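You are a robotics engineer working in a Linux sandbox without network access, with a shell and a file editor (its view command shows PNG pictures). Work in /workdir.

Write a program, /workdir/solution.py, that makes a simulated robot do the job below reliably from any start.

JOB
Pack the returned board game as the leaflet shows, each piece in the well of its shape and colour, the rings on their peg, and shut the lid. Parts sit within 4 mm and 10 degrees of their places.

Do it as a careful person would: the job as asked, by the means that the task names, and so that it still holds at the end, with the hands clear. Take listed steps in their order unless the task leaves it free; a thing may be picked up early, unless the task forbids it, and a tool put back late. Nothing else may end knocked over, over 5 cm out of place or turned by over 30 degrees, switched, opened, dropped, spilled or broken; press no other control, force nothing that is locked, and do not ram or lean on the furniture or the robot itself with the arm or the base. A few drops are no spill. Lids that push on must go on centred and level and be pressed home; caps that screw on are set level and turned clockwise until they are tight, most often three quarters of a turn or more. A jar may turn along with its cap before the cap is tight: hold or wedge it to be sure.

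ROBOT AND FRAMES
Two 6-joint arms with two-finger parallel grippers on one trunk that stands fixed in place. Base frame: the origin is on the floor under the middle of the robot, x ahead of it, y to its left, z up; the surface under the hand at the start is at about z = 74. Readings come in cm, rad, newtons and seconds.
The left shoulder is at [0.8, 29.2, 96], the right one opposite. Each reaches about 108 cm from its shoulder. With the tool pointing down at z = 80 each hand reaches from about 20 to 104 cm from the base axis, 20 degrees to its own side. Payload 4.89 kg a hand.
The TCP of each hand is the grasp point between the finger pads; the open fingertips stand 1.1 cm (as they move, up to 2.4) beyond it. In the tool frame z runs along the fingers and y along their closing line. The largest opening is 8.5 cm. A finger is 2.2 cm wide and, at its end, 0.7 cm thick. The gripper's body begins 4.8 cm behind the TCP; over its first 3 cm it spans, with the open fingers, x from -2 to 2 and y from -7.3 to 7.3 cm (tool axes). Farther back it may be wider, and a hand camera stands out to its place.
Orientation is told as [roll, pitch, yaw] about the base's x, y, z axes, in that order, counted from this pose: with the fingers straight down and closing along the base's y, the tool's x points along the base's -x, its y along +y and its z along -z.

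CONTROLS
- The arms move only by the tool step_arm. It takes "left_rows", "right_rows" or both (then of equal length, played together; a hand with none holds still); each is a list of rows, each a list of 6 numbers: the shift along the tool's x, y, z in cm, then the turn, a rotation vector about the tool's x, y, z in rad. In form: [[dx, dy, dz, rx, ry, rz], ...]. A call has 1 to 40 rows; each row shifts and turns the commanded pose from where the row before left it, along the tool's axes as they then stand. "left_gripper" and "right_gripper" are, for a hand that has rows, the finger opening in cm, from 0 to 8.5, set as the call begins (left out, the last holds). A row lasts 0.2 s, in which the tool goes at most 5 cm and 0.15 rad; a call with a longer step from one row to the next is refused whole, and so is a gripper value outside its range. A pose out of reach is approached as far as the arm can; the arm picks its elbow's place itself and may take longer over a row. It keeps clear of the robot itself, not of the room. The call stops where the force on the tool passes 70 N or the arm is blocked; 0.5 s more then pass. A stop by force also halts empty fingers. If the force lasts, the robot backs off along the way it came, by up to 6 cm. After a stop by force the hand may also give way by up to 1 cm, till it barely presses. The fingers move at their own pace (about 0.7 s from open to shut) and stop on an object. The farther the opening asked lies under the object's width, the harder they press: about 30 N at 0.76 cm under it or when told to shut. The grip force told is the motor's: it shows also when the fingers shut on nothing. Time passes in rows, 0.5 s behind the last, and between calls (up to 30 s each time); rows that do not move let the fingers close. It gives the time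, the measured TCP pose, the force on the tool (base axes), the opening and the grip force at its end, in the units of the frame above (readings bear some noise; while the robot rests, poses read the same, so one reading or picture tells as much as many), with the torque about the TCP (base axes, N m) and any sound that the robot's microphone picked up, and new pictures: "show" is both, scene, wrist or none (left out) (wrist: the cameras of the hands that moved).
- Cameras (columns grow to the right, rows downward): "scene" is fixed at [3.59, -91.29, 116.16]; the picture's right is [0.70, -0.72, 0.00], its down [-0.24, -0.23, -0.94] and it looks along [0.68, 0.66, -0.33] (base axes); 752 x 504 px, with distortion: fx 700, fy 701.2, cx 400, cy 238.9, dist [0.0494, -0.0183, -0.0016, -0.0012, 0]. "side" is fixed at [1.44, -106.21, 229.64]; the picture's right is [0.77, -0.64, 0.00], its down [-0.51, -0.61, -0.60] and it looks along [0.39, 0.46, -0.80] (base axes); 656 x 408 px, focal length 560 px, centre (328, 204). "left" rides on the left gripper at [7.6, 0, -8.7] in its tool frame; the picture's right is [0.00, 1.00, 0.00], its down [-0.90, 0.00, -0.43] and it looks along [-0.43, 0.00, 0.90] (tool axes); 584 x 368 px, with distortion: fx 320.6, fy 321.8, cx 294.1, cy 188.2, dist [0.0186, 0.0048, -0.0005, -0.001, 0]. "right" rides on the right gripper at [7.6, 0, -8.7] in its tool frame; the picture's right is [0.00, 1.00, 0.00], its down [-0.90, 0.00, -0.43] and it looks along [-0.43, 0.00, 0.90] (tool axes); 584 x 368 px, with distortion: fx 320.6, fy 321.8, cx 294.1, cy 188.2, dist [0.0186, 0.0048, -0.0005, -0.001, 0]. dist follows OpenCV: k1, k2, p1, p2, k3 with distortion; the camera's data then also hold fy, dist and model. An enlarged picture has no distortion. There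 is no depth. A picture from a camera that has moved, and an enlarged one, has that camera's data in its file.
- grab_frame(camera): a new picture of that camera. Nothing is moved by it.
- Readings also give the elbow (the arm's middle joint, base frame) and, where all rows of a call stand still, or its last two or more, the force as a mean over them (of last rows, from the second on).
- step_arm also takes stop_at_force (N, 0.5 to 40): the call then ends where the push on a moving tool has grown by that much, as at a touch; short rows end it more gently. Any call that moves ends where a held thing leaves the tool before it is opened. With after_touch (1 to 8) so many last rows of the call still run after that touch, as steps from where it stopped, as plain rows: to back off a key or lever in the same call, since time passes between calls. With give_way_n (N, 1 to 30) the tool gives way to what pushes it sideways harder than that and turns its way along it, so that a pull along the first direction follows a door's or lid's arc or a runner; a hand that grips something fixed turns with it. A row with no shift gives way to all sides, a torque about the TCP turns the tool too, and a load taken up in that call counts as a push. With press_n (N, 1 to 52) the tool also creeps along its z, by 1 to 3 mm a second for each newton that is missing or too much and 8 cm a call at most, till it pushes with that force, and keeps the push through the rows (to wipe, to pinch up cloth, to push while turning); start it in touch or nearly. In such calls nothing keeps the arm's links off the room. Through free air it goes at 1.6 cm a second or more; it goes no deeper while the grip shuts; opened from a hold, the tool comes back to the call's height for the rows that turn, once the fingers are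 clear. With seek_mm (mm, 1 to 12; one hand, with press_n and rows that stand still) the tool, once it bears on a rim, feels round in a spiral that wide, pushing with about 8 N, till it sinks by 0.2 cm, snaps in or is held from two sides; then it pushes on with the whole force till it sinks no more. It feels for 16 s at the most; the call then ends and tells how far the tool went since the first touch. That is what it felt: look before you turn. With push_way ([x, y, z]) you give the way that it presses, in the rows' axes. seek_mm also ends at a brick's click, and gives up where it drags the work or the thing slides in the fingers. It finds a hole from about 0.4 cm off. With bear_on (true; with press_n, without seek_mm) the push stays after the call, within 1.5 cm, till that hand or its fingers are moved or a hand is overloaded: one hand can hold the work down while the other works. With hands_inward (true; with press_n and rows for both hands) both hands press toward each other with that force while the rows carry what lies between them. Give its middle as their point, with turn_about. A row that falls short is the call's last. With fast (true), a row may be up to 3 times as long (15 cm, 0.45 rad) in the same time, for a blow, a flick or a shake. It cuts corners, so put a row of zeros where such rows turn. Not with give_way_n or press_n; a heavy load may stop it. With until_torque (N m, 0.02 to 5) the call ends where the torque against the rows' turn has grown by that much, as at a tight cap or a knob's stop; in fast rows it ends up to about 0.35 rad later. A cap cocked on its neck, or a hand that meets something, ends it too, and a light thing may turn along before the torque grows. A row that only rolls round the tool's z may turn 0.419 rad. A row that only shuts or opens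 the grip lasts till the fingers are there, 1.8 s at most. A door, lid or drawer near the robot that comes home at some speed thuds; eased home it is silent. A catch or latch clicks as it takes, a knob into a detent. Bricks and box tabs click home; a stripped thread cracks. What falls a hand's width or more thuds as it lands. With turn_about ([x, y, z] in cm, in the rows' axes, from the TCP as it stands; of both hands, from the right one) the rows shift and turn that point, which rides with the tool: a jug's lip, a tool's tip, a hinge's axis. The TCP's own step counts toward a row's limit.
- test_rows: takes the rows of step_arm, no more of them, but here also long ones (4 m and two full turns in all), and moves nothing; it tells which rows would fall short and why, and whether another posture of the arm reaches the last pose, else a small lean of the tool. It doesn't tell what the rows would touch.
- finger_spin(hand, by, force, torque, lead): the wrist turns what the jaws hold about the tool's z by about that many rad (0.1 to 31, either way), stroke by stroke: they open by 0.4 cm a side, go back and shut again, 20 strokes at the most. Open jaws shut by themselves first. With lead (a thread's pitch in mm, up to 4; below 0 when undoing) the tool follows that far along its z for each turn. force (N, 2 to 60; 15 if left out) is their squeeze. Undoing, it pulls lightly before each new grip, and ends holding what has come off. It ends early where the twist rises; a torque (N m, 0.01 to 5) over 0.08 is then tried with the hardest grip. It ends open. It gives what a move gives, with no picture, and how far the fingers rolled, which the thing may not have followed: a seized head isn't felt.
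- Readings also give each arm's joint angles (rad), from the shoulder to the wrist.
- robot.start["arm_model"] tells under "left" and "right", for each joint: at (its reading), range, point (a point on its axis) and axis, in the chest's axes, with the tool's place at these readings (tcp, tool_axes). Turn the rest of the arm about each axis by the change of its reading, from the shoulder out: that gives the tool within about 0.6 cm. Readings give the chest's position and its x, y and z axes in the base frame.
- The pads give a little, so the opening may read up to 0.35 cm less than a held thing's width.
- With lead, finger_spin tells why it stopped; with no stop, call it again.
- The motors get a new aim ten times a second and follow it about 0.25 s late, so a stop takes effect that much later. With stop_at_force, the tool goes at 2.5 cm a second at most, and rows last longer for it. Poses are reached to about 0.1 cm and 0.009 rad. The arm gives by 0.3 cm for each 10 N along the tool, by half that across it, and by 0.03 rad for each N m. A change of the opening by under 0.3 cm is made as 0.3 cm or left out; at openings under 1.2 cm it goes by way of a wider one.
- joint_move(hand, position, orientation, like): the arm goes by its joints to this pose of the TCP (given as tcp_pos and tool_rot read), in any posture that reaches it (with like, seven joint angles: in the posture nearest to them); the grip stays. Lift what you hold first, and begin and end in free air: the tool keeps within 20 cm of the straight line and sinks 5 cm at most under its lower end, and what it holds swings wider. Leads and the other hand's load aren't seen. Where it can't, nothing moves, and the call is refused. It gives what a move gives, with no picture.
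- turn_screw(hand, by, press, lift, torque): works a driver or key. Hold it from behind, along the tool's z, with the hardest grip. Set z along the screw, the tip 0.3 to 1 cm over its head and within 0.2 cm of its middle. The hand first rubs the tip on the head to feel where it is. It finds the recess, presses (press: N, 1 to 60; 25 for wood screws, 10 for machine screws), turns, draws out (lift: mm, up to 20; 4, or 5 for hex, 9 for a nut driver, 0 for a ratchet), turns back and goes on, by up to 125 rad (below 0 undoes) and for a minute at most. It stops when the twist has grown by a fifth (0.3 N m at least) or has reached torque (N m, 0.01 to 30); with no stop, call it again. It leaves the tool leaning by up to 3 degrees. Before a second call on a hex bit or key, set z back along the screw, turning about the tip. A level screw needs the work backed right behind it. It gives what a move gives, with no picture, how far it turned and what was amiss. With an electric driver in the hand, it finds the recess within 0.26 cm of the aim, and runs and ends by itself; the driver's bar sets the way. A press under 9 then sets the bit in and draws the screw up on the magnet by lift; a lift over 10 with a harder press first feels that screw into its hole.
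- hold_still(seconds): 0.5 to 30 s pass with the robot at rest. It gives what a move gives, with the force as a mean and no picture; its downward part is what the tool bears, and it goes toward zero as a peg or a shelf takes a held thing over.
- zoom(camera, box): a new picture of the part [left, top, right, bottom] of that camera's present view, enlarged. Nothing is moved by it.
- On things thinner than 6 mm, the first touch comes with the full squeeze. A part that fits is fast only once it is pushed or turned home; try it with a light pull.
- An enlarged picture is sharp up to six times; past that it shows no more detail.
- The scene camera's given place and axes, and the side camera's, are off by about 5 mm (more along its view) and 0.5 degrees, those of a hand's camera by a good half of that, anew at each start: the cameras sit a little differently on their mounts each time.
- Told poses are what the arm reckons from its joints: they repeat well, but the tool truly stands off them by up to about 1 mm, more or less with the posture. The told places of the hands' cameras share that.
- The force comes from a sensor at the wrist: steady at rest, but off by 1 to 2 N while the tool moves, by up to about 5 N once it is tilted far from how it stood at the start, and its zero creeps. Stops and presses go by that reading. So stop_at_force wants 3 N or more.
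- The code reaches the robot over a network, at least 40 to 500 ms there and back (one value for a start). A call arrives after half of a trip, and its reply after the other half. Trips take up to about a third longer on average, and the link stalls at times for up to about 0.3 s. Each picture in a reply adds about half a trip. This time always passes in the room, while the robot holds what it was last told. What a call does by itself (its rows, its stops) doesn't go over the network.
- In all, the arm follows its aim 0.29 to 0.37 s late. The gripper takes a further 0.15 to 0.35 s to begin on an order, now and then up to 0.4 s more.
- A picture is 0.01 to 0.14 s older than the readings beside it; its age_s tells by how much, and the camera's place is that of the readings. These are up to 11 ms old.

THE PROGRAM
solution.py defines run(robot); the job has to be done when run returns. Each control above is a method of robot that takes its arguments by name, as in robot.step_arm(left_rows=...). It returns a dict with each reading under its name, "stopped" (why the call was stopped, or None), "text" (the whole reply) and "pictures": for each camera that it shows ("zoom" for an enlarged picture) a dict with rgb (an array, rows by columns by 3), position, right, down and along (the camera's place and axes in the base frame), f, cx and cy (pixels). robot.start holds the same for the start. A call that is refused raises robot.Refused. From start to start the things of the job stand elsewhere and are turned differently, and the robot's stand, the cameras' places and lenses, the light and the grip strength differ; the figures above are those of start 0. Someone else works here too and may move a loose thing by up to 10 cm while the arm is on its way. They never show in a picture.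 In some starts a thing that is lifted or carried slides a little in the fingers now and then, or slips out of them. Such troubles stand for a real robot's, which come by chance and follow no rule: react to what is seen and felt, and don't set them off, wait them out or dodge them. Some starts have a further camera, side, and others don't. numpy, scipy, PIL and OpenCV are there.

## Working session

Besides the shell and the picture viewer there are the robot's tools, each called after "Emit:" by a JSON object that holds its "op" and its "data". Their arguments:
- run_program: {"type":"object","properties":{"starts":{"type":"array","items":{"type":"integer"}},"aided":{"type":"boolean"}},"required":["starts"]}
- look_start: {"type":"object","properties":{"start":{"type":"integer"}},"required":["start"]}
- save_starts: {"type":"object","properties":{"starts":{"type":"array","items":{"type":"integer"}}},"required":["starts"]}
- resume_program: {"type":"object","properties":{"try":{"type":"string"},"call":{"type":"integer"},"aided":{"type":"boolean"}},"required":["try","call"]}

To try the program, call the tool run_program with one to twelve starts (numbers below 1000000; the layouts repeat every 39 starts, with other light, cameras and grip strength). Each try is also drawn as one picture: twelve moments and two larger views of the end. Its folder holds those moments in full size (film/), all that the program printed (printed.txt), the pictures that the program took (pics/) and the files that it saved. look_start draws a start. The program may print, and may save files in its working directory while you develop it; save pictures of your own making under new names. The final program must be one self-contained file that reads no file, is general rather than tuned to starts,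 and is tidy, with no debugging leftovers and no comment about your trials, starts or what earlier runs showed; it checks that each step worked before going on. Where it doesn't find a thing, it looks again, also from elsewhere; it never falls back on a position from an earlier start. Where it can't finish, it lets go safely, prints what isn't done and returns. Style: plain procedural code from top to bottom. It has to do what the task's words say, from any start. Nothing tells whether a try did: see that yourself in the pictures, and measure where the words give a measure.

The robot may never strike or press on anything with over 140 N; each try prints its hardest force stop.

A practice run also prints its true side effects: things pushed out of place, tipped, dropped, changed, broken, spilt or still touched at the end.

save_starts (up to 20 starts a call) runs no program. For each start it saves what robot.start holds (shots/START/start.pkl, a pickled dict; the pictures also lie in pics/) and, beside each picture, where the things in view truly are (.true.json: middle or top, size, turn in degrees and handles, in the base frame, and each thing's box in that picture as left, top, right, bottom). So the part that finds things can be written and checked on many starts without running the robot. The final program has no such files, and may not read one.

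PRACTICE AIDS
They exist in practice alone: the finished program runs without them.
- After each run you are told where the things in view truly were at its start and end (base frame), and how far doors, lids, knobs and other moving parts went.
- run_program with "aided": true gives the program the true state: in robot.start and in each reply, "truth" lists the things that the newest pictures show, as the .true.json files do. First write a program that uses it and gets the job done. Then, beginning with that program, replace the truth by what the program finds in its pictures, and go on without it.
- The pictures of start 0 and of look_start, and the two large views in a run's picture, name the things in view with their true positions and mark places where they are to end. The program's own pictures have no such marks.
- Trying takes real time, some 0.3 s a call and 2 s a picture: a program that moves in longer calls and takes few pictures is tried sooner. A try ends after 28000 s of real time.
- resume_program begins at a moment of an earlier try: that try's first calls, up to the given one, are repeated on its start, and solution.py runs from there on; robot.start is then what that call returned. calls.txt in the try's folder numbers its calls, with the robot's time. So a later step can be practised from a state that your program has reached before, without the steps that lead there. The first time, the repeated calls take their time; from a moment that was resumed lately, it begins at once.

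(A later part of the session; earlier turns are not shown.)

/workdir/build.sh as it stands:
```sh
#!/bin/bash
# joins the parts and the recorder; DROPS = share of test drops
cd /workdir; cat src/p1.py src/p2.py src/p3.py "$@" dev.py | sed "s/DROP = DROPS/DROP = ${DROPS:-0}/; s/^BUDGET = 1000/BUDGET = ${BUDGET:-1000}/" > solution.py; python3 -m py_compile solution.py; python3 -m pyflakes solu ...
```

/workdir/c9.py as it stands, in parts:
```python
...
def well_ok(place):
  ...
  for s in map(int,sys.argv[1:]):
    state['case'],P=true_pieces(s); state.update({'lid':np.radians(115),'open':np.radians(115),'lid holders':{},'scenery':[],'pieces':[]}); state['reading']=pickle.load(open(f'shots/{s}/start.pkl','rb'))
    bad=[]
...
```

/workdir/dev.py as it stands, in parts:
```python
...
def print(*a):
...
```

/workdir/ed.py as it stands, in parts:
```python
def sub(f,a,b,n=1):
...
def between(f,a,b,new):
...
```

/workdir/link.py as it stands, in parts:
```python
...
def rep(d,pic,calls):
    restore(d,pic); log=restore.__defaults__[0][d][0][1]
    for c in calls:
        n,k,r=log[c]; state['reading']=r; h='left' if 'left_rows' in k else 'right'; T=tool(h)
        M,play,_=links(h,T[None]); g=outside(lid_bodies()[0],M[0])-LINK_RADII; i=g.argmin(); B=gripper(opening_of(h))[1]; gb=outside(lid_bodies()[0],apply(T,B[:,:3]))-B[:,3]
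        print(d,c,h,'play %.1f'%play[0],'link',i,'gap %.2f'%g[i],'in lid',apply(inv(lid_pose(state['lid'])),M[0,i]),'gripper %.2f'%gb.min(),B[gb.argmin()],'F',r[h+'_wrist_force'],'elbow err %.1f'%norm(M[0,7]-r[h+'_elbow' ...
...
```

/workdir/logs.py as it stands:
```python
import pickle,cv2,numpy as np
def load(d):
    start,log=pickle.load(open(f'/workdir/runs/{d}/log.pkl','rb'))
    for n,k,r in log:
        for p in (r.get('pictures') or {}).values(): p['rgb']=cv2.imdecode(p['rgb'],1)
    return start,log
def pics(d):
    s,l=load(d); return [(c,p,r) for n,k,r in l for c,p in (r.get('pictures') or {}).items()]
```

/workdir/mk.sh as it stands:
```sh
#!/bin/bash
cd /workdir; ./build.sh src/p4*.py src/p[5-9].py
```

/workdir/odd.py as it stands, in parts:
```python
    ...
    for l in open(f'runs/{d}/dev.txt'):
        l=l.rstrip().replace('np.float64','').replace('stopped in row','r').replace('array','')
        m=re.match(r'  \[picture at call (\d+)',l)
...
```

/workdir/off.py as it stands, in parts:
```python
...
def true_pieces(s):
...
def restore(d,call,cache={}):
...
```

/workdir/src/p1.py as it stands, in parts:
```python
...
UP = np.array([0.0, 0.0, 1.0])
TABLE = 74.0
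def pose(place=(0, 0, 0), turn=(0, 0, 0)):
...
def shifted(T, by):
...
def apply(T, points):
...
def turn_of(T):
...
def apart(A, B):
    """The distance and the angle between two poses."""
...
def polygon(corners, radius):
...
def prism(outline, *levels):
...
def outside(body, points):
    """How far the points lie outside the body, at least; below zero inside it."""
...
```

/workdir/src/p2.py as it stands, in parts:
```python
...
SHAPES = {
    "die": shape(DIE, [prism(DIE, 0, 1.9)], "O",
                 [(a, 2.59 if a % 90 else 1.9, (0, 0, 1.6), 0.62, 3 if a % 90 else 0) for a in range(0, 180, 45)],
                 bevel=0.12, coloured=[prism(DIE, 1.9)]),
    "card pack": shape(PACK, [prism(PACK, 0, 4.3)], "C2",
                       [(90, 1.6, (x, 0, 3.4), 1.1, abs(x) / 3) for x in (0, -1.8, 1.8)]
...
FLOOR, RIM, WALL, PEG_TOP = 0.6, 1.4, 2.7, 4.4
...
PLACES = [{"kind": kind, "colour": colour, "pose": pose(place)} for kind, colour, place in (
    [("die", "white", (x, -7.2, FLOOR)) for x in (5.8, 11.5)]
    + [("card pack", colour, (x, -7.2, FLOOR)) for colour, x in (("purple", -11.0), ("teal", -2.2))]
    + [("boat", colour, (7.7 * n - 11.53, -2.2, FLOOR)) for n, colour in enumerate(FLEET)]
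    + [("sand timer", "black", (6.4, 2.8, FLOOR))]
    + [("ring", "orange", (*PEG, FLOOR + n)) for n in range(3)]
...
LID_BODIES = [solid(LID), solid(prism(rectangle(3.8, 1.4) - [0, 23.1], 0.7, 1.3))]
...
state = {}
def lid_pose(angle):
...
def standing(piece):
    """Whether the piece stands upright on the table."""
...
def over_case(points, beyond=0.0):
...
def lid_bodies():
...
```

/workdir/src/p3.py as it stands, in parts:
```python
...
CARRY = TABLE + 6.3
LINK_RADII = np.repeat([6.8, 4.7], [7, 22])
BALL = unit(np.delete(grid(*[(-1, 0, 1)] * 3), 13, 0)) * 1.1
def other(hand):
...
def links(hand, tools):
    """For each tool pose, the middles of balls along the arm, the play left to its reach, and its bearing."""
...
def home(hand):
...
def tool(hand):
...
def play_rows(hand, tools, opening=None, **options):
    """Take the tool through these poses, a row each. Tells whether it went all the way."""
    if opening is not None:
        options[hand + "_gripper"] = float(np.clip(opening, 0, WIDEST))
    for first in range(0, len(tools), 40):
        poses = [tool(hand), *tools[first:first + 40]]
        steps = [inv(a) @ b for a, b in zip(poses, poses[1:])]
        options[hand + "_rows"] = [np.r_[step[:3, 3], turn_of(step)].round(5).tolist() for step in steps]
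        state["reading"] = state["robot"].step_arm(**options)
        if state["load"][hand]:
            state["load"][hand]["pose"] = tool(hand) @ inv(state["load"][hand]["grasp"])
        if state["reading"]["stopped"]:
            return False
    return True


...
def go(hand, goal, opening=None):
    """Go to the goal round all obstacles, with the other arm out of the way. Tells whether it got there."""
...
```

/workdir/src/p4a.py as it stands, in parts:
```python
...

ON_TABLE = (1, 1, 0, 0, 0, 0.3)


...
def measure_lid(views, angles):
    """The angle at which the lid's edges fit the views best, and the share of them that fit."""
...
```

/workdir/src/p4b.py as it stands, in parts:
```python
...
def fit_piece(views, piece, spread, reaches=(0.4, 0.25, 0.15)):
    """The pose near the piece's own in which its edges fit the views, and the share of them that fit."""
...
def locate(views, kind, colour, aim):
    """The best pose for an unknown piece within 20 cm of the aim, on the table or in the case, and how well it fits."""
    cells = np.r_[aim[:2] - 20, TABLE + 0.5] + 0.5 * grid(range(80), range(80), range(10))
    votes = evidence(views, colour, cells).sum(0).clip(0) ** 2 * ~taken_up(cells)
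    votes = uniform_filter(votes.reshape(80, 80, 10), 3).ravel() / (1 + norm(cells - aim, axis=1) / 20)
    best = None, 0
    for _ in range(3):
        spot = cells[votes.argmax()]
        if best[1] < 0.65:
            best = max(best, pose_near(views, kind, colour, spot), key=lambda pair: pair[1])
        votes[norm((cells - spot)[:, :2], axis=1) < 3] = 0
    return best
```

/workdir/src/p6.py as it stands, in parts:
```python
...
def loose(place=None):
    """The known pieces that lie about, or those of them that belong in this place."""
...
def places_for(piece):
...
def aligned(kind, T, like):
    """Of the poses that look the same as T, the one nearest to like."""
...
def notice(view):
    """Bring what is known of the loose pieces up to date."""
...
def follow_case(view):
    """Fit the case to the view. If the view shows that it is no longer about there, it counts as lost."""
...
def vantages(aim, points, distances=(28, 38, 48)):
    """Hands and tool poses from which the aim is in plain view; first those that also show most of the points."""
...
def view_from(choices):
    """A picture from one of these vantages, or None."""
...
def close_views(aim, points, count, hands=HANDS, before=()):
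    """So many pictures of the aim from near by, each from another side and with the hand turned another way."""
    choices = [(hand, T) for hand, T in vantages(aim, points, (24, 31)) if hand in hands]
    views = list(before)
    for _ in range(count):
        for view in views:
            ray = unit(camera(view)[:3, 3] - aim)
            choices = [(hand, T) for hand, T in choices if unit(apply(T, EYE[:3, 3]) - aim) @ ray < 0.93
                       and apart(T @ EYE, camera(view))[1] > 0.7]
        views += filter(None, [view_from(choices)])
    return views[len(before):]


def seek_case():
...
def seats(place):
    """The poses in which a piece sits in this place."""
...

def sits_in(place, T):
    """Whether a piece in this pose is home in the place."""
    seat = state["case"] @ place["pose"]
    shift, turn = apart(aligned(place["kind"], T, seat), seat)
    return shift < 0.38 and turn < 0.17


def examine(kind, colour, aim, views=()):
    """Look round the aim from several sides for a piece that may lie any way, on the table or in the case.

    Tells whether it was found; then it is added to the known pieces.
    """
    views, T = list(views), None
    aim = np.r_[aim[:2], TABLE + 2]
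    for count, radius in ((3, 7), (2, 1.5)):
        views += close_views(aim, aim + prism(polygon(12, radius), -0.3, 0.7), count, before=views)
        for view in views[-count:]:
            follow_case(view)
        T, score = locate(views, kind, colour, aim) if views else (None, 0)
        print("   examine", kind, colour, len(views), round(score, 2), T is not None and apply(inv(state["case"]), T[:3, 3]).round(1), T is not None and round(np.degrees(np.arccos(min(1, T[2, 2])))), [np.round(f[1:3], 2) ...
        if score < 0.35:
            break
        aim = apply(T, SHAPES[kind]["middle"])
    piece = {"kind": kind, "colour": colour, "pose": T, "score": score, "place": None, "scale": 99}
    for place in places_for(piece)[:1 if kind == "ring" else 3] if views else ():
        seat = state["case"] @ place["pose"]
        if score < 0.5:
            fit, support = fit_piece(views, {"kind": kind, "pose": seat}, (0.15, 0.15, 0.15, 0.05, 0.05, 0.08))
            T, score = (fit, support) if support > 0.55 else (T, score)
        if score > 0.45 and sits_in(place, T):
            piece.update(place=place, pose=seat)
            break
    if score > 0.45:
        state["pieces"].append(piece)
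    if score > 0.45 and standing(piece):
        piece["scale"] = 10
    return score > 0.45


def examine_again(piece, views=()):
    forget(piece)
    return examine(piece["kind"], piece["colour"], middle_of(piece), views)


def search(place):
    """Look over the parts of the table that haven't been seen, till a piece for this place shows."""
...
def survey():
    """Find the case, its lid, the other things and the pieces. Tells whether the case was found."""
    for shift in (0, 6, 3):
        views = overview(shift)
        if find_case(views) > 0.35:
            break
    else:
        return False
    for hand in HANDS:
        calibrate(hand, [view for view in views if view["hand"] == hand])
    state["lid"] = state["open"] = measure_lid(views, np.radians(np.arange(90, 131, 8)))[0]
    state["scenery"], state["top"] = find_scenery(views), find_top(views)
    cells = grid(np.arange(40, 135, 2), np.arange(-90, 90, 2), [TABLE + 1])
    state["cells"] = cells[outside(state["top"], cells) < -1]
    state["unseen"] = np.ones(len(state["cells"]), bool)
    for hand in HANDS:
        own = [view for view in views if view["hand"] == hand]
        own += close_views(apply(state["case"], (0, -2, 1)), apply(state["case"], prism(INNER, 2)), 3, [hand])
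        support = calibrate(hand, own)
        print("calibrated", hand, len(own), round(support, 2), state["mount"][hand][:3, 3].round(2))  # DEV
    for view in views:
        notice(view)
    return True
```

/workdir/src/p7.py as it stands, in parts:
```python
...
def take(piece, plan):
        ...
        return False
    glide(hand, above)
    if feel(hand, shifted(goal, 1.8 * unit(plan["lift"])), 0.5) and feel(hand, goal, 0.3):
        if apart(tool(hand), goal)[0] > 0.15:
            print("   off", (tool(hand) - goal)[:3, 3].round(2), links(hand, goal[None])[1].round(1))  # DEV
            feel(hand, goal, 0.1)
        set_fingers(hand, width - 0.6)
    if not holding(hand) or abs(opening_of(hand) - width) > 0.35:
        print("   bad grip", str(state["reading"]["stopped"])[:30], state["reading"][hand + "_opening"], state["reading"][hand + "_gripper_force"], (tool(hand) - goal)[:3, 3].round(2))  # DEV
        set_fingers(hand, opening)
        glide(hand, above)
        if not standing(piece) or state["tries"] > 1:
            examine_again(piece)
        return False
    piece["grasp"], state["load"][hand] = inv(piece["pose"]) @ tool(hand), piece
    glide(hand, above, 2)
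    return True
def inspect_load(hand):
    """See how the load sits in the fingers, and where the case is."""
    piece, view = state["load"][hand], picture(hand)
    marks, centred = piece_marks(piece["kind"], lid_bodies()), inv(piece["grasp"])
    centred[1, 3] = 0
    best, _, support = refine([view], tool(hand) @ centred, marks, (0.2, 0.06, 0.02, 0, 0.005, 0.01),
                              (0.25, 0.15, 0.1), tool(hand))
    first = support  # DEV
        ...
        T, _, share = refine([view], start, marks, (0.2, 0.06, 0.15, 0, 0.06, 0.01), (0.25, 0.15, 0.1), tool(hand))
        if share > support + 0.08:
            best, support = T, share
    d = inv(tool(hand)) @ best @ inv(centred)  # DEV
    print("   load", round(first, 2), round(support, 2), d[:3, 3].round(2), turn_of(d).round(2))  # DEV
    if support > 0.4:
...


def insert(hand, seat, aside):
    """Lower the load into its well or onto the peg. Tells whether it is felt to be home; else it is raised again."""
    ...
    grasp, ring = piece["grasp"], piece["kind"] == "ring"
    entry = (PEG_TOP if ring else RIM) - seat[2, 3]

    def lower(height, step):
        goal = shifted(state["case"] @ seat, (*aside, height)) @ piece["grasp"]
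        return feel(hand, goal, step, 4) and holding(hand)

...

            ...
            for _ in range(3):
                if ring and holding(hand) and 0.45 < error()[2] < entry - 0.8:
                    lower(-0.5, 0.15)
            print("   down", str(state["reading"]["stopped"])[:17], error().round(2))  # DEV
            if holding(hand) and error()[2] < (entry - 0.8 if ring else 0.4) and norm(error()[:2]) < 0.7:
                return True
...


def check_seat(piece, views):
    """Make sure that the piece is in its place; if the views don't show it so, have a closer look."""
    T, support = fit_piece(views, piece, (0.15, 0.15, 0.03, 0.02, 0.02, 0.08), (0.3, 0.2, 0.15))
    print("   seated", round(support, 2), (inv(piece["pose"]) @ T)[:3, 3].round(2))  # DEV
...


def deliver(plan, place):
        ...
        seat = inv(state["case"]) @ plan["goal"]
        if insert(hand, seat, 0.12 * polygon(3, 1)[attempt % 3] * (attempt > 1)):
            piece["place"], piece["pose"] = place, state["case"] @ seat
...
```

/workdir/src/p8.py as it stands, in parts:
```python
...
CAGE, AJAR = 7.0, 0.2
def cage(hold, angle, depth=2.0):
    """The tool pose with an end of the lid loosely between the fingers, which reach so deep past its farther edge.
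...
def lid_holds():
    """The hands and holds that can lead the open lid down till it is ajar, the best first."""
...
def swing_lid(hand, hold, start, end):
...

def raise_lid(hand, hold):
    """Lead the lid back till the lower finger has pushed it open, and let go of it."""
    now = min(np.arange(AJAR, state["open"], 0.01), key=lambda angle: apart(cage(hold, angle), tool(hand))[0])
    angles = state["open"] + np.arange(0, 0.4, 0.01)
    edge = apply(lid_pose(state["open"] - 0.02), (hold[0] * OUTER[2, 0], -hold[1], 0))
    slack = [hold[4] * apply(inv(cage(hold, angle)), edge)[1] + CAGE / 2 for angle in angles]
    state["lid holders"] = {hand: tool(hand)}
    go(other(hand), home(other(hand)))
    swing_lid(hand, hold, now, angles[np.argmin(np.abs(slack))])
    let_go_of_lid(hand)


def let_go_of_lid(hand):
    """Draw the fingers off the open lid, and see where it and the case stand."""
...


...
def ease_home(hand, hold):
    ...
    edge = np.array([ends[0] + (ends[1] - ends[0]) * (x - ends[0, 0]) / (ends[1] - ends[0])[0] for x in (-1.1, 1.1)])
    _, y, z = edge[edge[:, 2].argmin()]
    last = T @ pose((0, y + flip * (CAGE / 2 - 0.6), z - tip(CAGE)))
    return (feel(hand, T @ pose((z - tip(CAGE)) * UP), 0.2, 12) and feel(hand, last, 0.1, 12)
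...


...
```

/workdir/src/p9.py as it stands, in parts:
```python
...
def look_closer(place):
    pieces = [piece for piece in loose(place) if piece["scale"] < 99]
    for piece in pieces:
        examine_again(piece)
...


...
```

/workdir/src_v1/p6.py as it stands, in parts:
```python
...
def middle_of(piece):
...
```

Emit:
{"op": "resume_program", "data": {"try": "014_start2", "call": 468}}

```text
start 2: the program ran to its end; ended at 1304 s after 7 calls; force stops 0; side effects: game lid is still touched; game beacon3 is still touched; picture: runs/015_start2/film.png
truly, at the start (base frame, cm): wooden game case middle [72.3, -0.2, 76.2], turned 180.0 degrees; purple card pack middle [60.6, 19.2, 76.1], turned 80.0 degrees; teal card pack middle [75.6, -30.8, 76.1], turned 11.0 degrees; white die middle [77.6, 33.9, 74.9], turned 79.0 degrees; white die middle [80.6, 17.5, 74.9], turned -104.0 degrees; red boat middle [62.9, 42.8, 75.3], turned 162.0 degrees; blue boat middle [97.4, -3.8, 75.3], turned 141.0 degrees; green boat middle [88.9, 18.2, 75.3], turned 98.0 degrees; yellow boat middle [73.3, -41.9, 75.3], turned 172.0 degrees; island tile middle [74.3, 19.2, 74.9], turned 72.0 degrees; island tile middle [78.7, -51.1, 74.9], turned 144.0 degrees; island tile middle [71.9, 37.5, 74.9], turned 166.0 degrees; life ring middle [88.5, 37.2, 74.5], turned -26.0 degrees; life ring middle [60.1, 32.1, 74.5], turned -56.0 degrees; life ring middle [56.3, -37.6, 74.5], turned 62.0 degrees; sand timer middle [71.5, -17.5, 76.2], turned 67.0 degrees
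truly, at the end (base frame, cm): wooden game case middle [72.4, -0.4, 76.3], turned 179.0 degrees; purple card pack middle [83.5, 6.7, 76.9], turned 0.0 degrees; teal card pack middle [74.8, 6.7, 76.9], turned -1.0 degrees; white die middle [61.0, 7.2, 75.7], turned 89.0 degrees; white die middle [66.7, 7.1, 75.7], turned -91.0 degrees; red boat middle [83.9, 1.6, 76.0], turned 179.0 degrees; blue boat middle [76.3, 1.7, 76.0], turned 179.0 degrees; green boat middle [68.6, 1.9, 76.0], turned 179.0 degrees; yellow boat middle [60.9, 2.1, 76.0], turned 179.0 degrees; island tile middle [84.1, -3.4, 75.6], turned 60.0 degrees; island tile middle [70.9, -3.2, 75.6], turned 119.0 degrees; island tile middle [77.5, -3.3, 75.6], turned 179.0 degrees; life ring middle [60.6, -4.2, 77.1], turned -30.0 degrees; life ring middle [60.6, -4.2, 76.1], turned -59.0 degrees; life ring middle [60.7, -4.0, 75.1], turned 60.0 degrees; sand timer middle [66.0, -3.0, 76.9], turned 119.0 degrees
At 0.5 [ 0.01  0.01 -0.5 ] [0.1, -1.7, 0.1] [0.26, 0.04, 0.0] False
At 0.8 [-0.01  0.01 -0.78] [-0.3, -1.8, 0.3] [0.27, -0.03, 0.0] False
At 0.95 [ 0.02  0.04 -0.88] [-0.3, -1.8, -0.2] [0.25, -0.03, 0.01] False
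At 1.1 [ 0.07  0.   -0.97] [-0.2, -1.9, 0.4] [0.27, -0.02, 0.02] False
At 1.25 [ 0.04 -0.06 -1.11] [0.3, -2.2, 0.3] [0.32, 0.05, 0.01] False
Took 14 s real, 7 calls
```

```bash
cd /workdir && export OMP_NUM_THREADS=1; cat > leant.py <<'E'
import sys,glob,pickle
for a in sys.argv[1:]:
  for d in sorted(glob.glob(f'runs/{a}*')):
    try: s,l=pickle.load(open(d+'/log.pkl','rb'))
    except Exception: continue
    ev=[(i,x) for i,(n,k,r) in enumerate(l) for x in r['text'].split('\n') if not x.startswith(('left_','right_','time_s','chest','hardest','stopped','left joints','right joints','heard')) and x.strip() and 'picture' not in x]
    print(d[5:],len(ev),[(i,x[:60]) for i,x in ev[:4]])
E
python3 leant.py 009 013 014; ls runs/015_start2/pics; python3 mont.py v/a.png 2 700 runs/015_start2/pics/*scene.png runs/015_start2/pics/*side.png
```

```text
009_start0 0 []
013_start1 9 [(256, 'the right forearm leant on something, up to 26 N'), (257, 'the right forearm leant on something, up to 20 N'), (258, 'the right forearm leant on something, up to 8 N'), (259, 'the right forearm leant on something, up to 5 N')]
013_start10 1 [(218, 'the right tool went since the first touch: [0.0, -0.06, -2.6')]
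013_start2 152 [(107, 'the right tool went since the first touch: [0.35, -0.3, -0.4'), (241, 'the right forearm leant on something, up to 43 N'), (242, 'the right forearm leant on something, up to 19 N'), (245, 'the right forearm leant on something, up to 35 N')]
013_start5 2 [(54, 'the left tool went since the first touch: [-0.07, 0.14, -0.7'), (267, 'the left tool went since the first touch: [0.09, -0.1, -1.55')]
013_start7 2176 [(211, 'the left tool went since the first touch: [-0.17, -0.24, -0.'), (211, 'stops so far: 1, the hardest at 70 N'), (212, 'stops so far: 1, the hardest at 70 N'), (213, 'stops so far: 1, the hardest at 70 N')]
013_start8 1 [(336, 'right hand out of reach, approached as far as the arm can: r')]
014_start1 0 []
014_start2 42 [(291, 'the right forearm leant on something, up to 32 N'), (292, 'the right forearm leant on something, up to 26 N'), (293, 'the right forearm leant on something, up to 5 N'), (294, 'the right forearm leant on something, up to 6 N')]
014_start3 1 [(199, 'left hand out of reach, approached as far as the arm can: ro')]
014_start4 0 []
014_start5 0 []
014_start6 0 []
014_start7 0 []
014_start8 1 [(156, 'left hand out of reach, approached as far as the arm can: ro')]
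526_right.json
526_right.png
532_right.json
532_right.png
532_scene.json
532_scene.png
533_side.json
533_side.png
```

View /workdir/v/a.png

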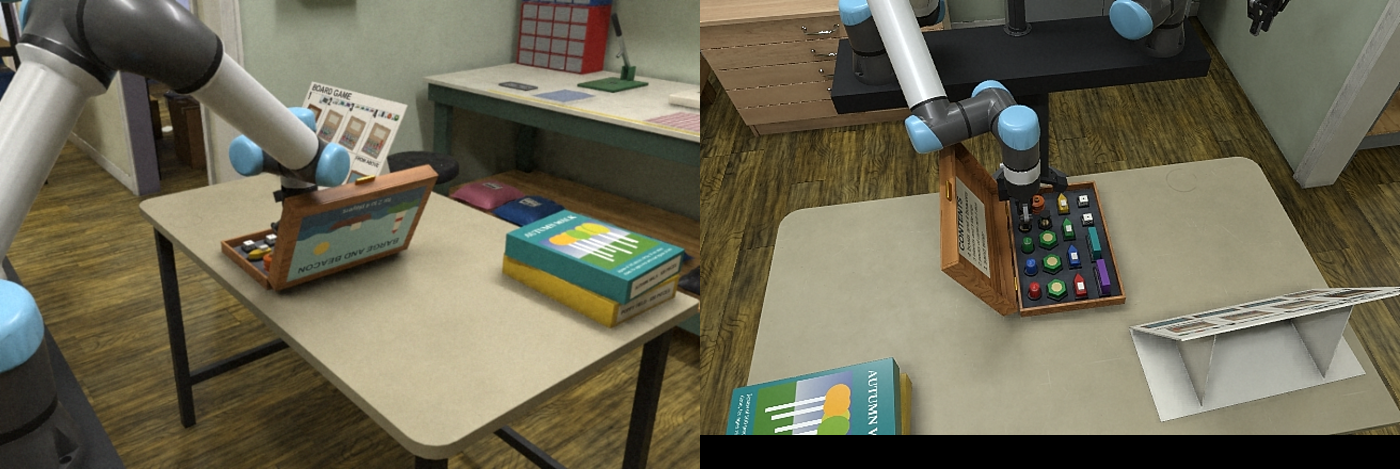

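```bash
cd /workdir && export OMP_NUM_THREADS=1; cat > t3.py <<'E'
exec(open('off.py').read())
for d in ['014_start2','013_start2','013_start1','013_start7']:
    S=pickle.load(open(f'runs/{d}/states.pkl','rb')); restore(d,min(S)); start,log=restore.__defaults__[0][d][0]; n=0; last=-99
    for i,(nm,k,r) in enumerate(log):
        x=[x for x in r['text'].split('\n') if 'leant' in x]
        if x and i>last+20 and n<5:
            last=i; n+=1; restore(d,max(c for c in S if c<=i)); state['reading']=r; h='left' if 'the left' in x[0] else 'right'
            m=links(h,tool(h)[None])[0][0]; g=np.min([outside(b,m) for b in lid_bodies()],0)-LINK_RADII; j=g.argmin()
            print(d,i,x[0][4:22],x[0][-5:],'lid %.0f'%np.degrees(state['lid']),'gap %.1f'%g[j],j,m[j],apply(inv(lid_pose(state['lid'])),m[j]),'first',m[17],'elbow',r[h+'_elbow'],m[7])
print(start['arm_model']['right'])
E
python3 t3.py
```

```text
014_start2 291 right forearm lean  32 N lid 115 gap 1.0 17 [ 59.43 -21.29 103.31] [ 12.82 -28.24  -2.37] first [ 59.43 -21.29 103.31] elbow [31.2, -31.5, 128.49] [ 31.47 -32.13 128.56]
014_start2 448 right forearm lean  26 N lid 115 gap 0.6 20 [ 63.63 -18.73 101.88] [  8.56 -25.85  -4.13] first [ 65.67 -26.74 101.88] elbow [35.28, -33.78, 125.7] [ 35.48 -34.46 125.67]
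014_start2 470 right forearm lean  39 N lid 115 gap 1.1 19 [ 59.83 -20.66 103.13] [ 12.3  -27.83  -2.84] first [ 60.83 -23.64 103.13] elbow [32.1, -32.49, 128.2] [ 32.27 -33.2  128.23]
014_start2 497 right forearm lean  39 N lid 115 gap 1.1 19 [ 60.27 -20.55 103.15] [ 12.02 -27.79  -2.95] first [ 61.26 -23.52 103.15] elbow [32.3, -32.5, 128.0] [ 32.52 -33.13 128.01]
014_start2 530 right forearm lean o 6 N lid 115 gap 1.2 19 [ 60.08 -20.64 103.3 ] [ 12.41 -28.01  -2.84] first [ 61.08 -23.61 103.3 ] elbow [32.09, -32.51, 128.2] [ 32.34 -33.2  128.18]
013_start2 241 right forearm lean  43 N lid 114 gap 1.2 17 [ 59.61 -21.26 103.41] [ 12.48 -28.36  -1.87] first [ 59.61 -21.26 103.41] elbow [31.31, -31.49, 128.5] [ 31.53 -32.12 128.51]
013_start1 256 right forearm lean  26 N lid 114 gap 1.1 16 [52.9  18.64 98.51] [-20.26 -26.57   5.75] first [55.27 21.71 97.92] elbow [30.99, -8.5, 103.8] [ 31.56  -8.95 103.79]
{'at': [0.08762, 0.12374, 0.0, 1.59314, 1.71479, 1.57167, 0.08727], 'range': [[-2.96706, 2.96706], [-1.65806, 1.95477], [0.0, 0.0], [0.03491, 2.86234], [-1.15192, 4.76475], [-2.96706, 2.96706], [-3.05433, 3.05433]], 'point': [[6.0, -42.0, 0.0], [4.79, -28.25, 0.0], [4.79, -28.25, 0.0], [11.16, -40.84, 42.18], [49.8, -37.45, 36.47], [48.68, -24.8, 36.47], [58.63, -23.93, 26.45]], 'axis': [[0.0, 0.0, 1.0], [-0.0876, 0.9962, 0.0], [0.0, 0.0, 0.0], [-0.0876, 0.9962, 0.0], [0.0876, -0.9962, 0.0], [-0.9962, -0.0876, 0.0021], [-0.002, -0.001, -1.0]], 'slides': [False, False, False, False, False, False, False], 'tcp': [58.6, -23.94, 12.24], 'tool_axes': [[-1.0, -0.0005, 0.002], [-0.0005, 1.0, -0.001], [-0.002, -0.001, -1.0]]}
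```

```bash
cd /workdir && export OMP_NUM_THREADS=1; cat > t3.py <<'E'
exec(open('off.py').read())
import os
def boxd(P):
    P=apply(inv(lid_pose(state['lid'])),P); d=[]
    for b in LID_BODIES: lo,hi=b['corners'].min(0),b['corners'].max(0); d.append(norm(np.maximum(0,np.maximum(lo-P,P-hi)),axis=1))
    return np.min(d,0)
rows=[]
for d in sorted(x[5:] for x in glob.glob('runs/01[34]_*')):
    if d=='013_start7': continue
    S=pickle.load(open(f'runs/{d}/states.pkl','rb')); restore(d,min(S)); start,log=restore.__defaults__[0][d][0]; cur=None
    for i,(nm,k,r) in enumerate(log):
        if i<40 or i>max(S)-12: continue
        c=max(c for c in S if c<=i)
        if c!=cur: cur=c; state.update(pickle.loads(S[c]))
        state['reading']=r; h='left' if 'left_rows' in k else 'right'
        if state['lid']<1.5 or r[h+'_opening']>6.8 and r[h+'_opening']<7.2: continue
        m=links(h,tool(h)[None])[0][0]; F=np.linspace(m[7],m[17],60); f=boxd(F)
        rows.append((f.min(),f.argmin(),boxd(np.linspace(m[18],m[21],20)).min(),boxd(np.linspace(m[22],m[25],20)).min(),boxd(np.linspace(m[26],m[28],20)).min(),'leant' in r['text'],d,i,len(k.get(h+'_rows',[]))))
    restore.__defaults__[0].clear()
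print('contacts while still',[(round(r[0],1),r[1],round(r[2],1)) for r in rows if r[5] and r[8]<5].__repr__().replace('np.float64','').replace('np.int64',''))
for col in (0,2,3,4):
    print('free',col,sorted({(round(float(r[col]),1),int(r[1]),r[6][4:]) for r in rows if not r[5]})[:14])
E
python3 t3.py
```

```text
contacts while still [((9.2), (59), (9.1)), ((5.6), (59), (5.5)), ((9.4), (59), (9.3)), ((5.4), (59), (5.3)), ((9.2), (59), (9.1)), ((6.8), (59), (6.2)), ((6.7), (59), (6.2)), ((6.8), (59), (6.2)), ((6.7), (59), (6.1))]
free 0 [(5.3, 33, 'start1'), (5.3, 34, 'start1'), (5.4, 34, 'start1'), (5.4, 59, 'start2'), (5.5, 34, 'start1'), (5.7, 43, 'start1'), (5.8, 34, 'start1'), (5.9, 34, 'start1'), (6.0, 34, 'start1'), (6.0, 35, 'start1'), (6.0, 59, 'start2'), (6.1, 34, 'start1'), (6.2, 52, 'start1'), (6.3, 44, 'start1')]
free 2 [(4.8, 59, 'start1'), (5.1, 52, 'start1'), (5.4, 59, 'start1'), (5.4, 59, 'start2'), (5.7, 55, 'start1'), (5.8, 55, 'start1'), (5.8, 59, 'start2'), (5.9, 59, 'start1'), (6.0, 43, 'start1'), (6.0, 59, 'start2'), (6.1, 59, 'start2'), (6.2, 59, 'start1'), (6.2, 59, 'start2'), (6.3, 44, 'start1')]
free 3 [(6.7, 59, 'start1'), (6.8, 59, 'start1'), (7.5, 59, 'start1'), (8.1, 59, 'start2'), (8.2, 59, 'start2'), (8.5, 59, 'start1'), (8.5, 59, 'start3'), (8.7, 59, 'start1'), (8.8, 59, 'start1'), (8.8, 59, 'start2'), (8.8, 59, 'start3'), (9.0, 59, 'start2'), (9.1, 59, 'start2'), (9.3, 59, 'start2')]
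free 4 [(4.3, 59, 'start3'), (4.6, 59, 'start3'), (6.2, 59, 'start7'), (6.3, 59, 'start1'), (6.4, 59, 'start1'), (7.7, 59, 'start6'), (7.8, 59, 'start7'), (7.9, 59, 'start2'), (7.9, 59, 'start4'), (8.0, 59, 'start2'), (8.3, 59, 'start1'), (8.6, 51, 'start1'), (8.6, 59, 'start2'), (8.7, 51, 'start1')]
```

```bash
cd /workdir && python3 - <<'E'
from ed import *
sub('p3.py','LINK_RADII = np.repeat([6.8, 4.7], [7, 22])','LINK_RADII = np.repeat([6.8, 5.0, 5.6, 6.7, 6.3, 6.0, 5.0, 4.7], [7, 9, 1, 1, 1, 1, 1, 8])')
sub('p3.py','''        if state["reading"]["stopped"]:''','''        if state["reading"]["stopped"] or "leant on" in state["reading"]["text"]:''')
between('p8.py','def raise_lid','def let_go_of_lid','''def raise_lid(hand, hold):
    """Lead the lid back till it rests open, and let go of it."""
    now = min(np.arange(AJAR, state["open"], 0.01), key=lambda angle: apart(cage(hold, angle), tool(hand))[0])
    state["lid holders"] = {hand: tool(hand)}
    go(other(hand), home(other(hand)))
    swing_lid(hand, hold, now, state["open"])
    let_go_of_lid(hand)


''')
sub('p8.py','''    for view in views:
        follow_case(view)

''','''    for view in views:
        follow_case(view)
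    angle, support = measure_lid(views, state["open"] - np.array([0, 0.1, 0.2]))
    print("   raised", round(np.degrees(angle), 1), round(np.degrees(state["open"]), 1), round(support, 2))  # DEV
    if support > 0.5 and not state["case lost"]:
        state["lid"] = angle

''')
sub('p8.py','''    _, y, z = edge[edge[:, 2].argmin()]
''','''    _, y, z = edge[edge[:, 2].argmin()] + 0.2 * UP
''')
sub('p8.py','''        return False
    for _ in range(10):
        search(place)
''','''        return False
    view = view_from(vantages(behind.mean(0), behind)) if len(behind) else None
    if view:
        notice(view)
    for _ in range(10):
        search(place)
''')
sub('p7.py','''        if share > support + 0.08:
            best, support = T, share
''','''        share -= 0.8 * apart(T, tool(hand) @ centred)[1]
        if share > support + 0.08:
            best, support = T, share
''')
sub('p7.py','''def insert(hand, seat, aside):''','''def insert(hand, seat, attempt):''')
sub('p7.py','''    entry = (PEG_TOP if ring else RIM) - seat[2, 3]
''','''    entry = (PEG_TOP if ring else RIM) - seat[2, 3]
    aside = 0.12 * polygon(3, 1)[attempt % 3] * (attempt > 1)
    deep_enough = entry - 0.8 if ring else 0.58 if attempt else 0.4
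''')
sub('p7.py','''error()[2] < (entry - 0.8 if ring else 0.4) and''','''error()[2] < deep_enough and''')
sub('p7.py','''0.45 < error()[2] < entry - 0.8''','''0.45 < error()[2] < deep_enough''')
sub('p7.py','''insert(hand, seat, 0.12 * polygon(3, 1)[attempt % 3] * (attempt > 1))''','''insert(hand, seat, attempt)''')
sub('p7.py','''    T, support = fit_piece(views, piece, (0.15, 0.15, 0.03, 0.02, 0.02, 0.08), (0.3, 0.2, 0.15))''','''    T, support = fit_piece(views, piece, IN_WELL * ([1, 1, 0.2, 0.3, 0.3, 1] if len(views) == 1 else 1))''')
between('p6.py','def sits_in','def examine_again','''def sits_in(place, T):
    """Whether a piece in this pose is home in the place."""
    error = inv(state["case"] @ place["pose"]) @ aligned(place["kind"], T, state["case"])
    length = np.ptp(SHAPES[place["kind"]]["outline"][:, 0])
    return (norm(error[:2, 3]) < 0.38 and abs(error[2, 3]) < 0.28 and norm(turn_of(error)) < 0.18
            and norm(error[2, :2]) < 0.55 / length)


def examine(kind, colour, aim, views=()):
    """Look round the aim from several sides for a piece that may lie any way, on the table or in the case.

    Tells whether it was found; then it is added to the known pieces.
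    """
    piece = {"kind": kind, "colour": colour, "score": 0, "place": None, "scale": 99}
    views, aim = list(views), np.r_[aim[:2], TABLE + 2]
    for count, radius in ((3, 7), (2, 1.5)):
        views += close_views(aim, aim + prism(polygon(12, radius), -0.3, 0.7), count, before=views)
        if not views:
            return False
        for view in views[-count:]:
            follow_case(view)
        fits = [locate(views, kind, colour, aim)]
        for place in places_for(piece):
            T, support = fit_piece(views, {"kind": kind, "pose": state["case"] @ place["pose"]}, IN_WELL)
            fits.append((T, 0.8 * support))
        piece["pose"], piece["score"] = T, score = max(fits, key=lambda fit: fit[1])
        print("   examine", kind, colour, len(views), [round(float(f[1]), 2) for f in fits], apply(inv(state["case"]), middle_of(piece)).round(1), round(np.degrees(np.arccos(min(1, T[2, 2])))))  # DEV
        if score < 0.35:
            break
        aim = middle_of(piece)
    if score < 0.45:
        return False
    for place in places_for(piece):
        if sits_in(place, T):
            piece.update(place=place, pose=state["case"] @ place["pose"])
    piece["scale"] = 10 if standing(piece) else 99
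    state["pieces"].append(piece)
    return True


''')
sub('p4a.py','ON_TABLE = (1, 1, 0, 0, 0, 0.3)','ON_TABLE = (1, 1, 0, 0, 0, 0.3)\nIN_WELL = np.array([0.15, 0.15, 0.15, 0.06, 0.06, 0.08])')
sub('p4b.py','''    best = None, 0
''','''    best = None, -9
''')
sub('p9.py','''    pieces = [piece for piece in loose(place) if piece["scale"] < 99]
''','''    pieces = loose(place)
''')
E
sed -i "s/state.update({'lid':np.radians(115)/state.update({'tries':0,'dice':np.random.default_rng(0),'lid':np.radians(115)/" c9.py
export OMP_NUM_THREADS=1; (python3 c9.py $(seq 0 19) > o1.txt & python3 c9.py $(seq 20 38) > o2.txt; wait); cat o1.txt o2.txt | sed 's/np.float64//g' | grep -v '\[\] \[\]'
```

```text
0 [ 71.5 -15. ] -90 12 [] [('boat', [104.0, -30.0], 4)]
2 [72.3 -0.2] 180 10 [] [('sand timer', [72.0, -18.0], 55)]
3 [ 77.7 -13.3] -94 5 [] [('boat', [104.0, -28.0], 12)]
4 [73.5 -5.7] -91 12 [] [('sand timer', [94.0, -22.0], 31)]
7 [73.1 -5.1] -89 10 [] [('ring', [91.0, 7.0], 27), ('ring', [93.0, -20.0], 109)]
11 [ 91.  -12.7] 175 10 [(4, inf), (5, inf), (12, inf), (13, inf), (15, inf)] []
17 [70.8  0.3] -91 10 [] [('die', [90.0, 12.0], 37), ('ring', [87.0, -2.0], 8)]
18 [74.6 -6. ] -83 10 [] [('die', [98.0, 13.0], 16)]
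21 [78.1 -5.5] -89 5 [] [('boat', [100.0, -20.0], 1)]
22 [77.6 -2.6] -87 8 [] [('boat', [95.0, 18.0], 9)]
24 [73.   0.4] -92 12 [] [('die', [93.0, 16.0], 41), ('boat', [96.0, -12.0], 11)]
30 [ 71.5 -10. ] -90 12 [] [('boat', [91.0, -4.0], 16)]
33 [81.5  5. ] -90 6 [] [('island', [101.0, -8.0], 2)]
35 [73.7  4.7] -95 9 [] [('boat', [93.0, 17.0], 9)]
```

```bash
cd /workdir && export OMP_NUM_THREADS=1; cat > t4.py <<'E'
exec(open('c9.py').read().split("if __name__")[0])
s=11; C,P=true_pieces(s); state.update({'tries':0,'dice':np.random.default_rng(0),'lid':np.radians(115),'open':np.radians(115),'lid holders':{},'scenery':[],'pieces':[]}); state['reading']=pickle.load(open(f'shots/{s}/start.pkl','rb'))
print([(p['kind'],apply(inv(C),p['pose'][:3,3])[:2].round().tolist()) for p in P if over_case(p['pose'][:3,3],12) if state.update(case=C) is None] if state.update(case=C) is None else 0)
for dx,dy,a in [(0,0,0),(-4.3,0,0),(-3,3,0),(0,4.3,0),(-3,-3,0),(-4,0,20),(-4,0,-20),(-3,3,20),(-3,3,-20),(0,0,25),(0,0,-25),(-3,3,10),(-3,3,-10),(-8,4,0),(-10,0,0),(-6,8,0)]:
    state['case']=shifted(C@pose(turn=np.radians(a)*UP),(dx,dy,0)); state['pieces']=[]; out=[]
    for n,pl in enumerate(PLACES):
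        c=well_ok(pl)
        if c>3: out.append((n,round(float(c),1)))
        state['pieces'].append(dict(kind=pl['kind'],pose=seats(pl)[0]))
    print(dx,dy,a,out,len(lid_holds()))
E
python3 t4.py; ls shots/11/pics; python3 mont.py v/a.png 2 700 shots/11/pics/*scene.png shots/11/pics/*right.png
```

```text
[('card pack', [1.0, -18.0]), ('die', [26.0, -1.0]), ('die', [17.0, -14.0]), ('boat', [24.0, -7.0]), ('island', [-14.0, 19.0]), ('ring', [25.0, -19.0])]
0 0 0 [(2, 3.5), (4, inf), (5, inf), (12, inf), (13, inf), (15, inf), (16, 3.6)] 10
-4.3 0 0 [(4, inf), (12, inf), (15, inf)] 12
-3 3 0 [(4, inf), (12, inf), (13, 3.8), (15, inf)] 14
0 4.3 0 [(2, 4.2), (4, inf), (5, 5.0), (12, inf), (13, 9.0), (15, inf), (16, 10.2)] 14
-3 -3 0 [(4, inf), (12, inf), (15, inf)] 10
-4 0 20 [(12, 4.0)] 6
-4 0 -20 [(2, 7.8), (4, inf), (5, 4.5), (12, inf), (15, inf)] 12
-3 3 20 [(4, 4.6), (12, 4.5), (15, 6.1)] 6
-3 3 -20 [(2, 7.1), (4, inf), (5, 3.6), (12, inf), (13, 4.5), (15, inf), (16, 3.4)] 12
0 0 25 [(4, 4.6), (12, 6.1), (15, 5.2)] 7
0 0 -25 [(2, inf), (4, inf), (5, inf), (12, inf), (13, inf), (15, inf), (16, inf)] 12
-3 3 10 [(4, inf), (12, inf), (15, inf)] 9
-3 3 -10 [(2, 5.9), (4, inf), (5, 3.5), (12, inf), (13, 6.2), (15, inf)] 12
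-8 4 0 [(4, 5.5), (12, 5.3)] 13
-10 0 0 [] 10
-6 8 0 [(4, 5.8), (12, 6.0), (15, 4.8)] 14
000_left.json
000_left.png
000_left.true.json
000_right.json
000_right.png
000_right.true.json
000_scene.json
000_scene.png
000_scene.true.json
000_side.json
000_side.png
000_side.true.json
```

View /workdir/v/a.png

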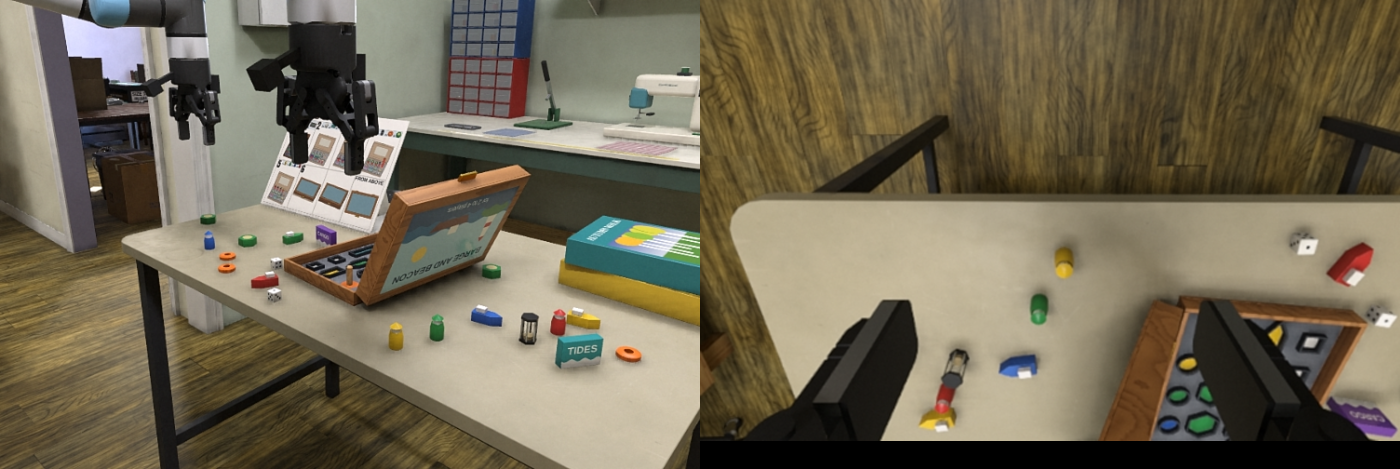

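```bash
cd /workdir && DROPS=0.35 BUDGET=1100 ./mk.sh; grep -n "^DROP\|^BUDGET" solution.py
```

```text
1858:BUDGET = 1100
1886:DROP = 0.35
```

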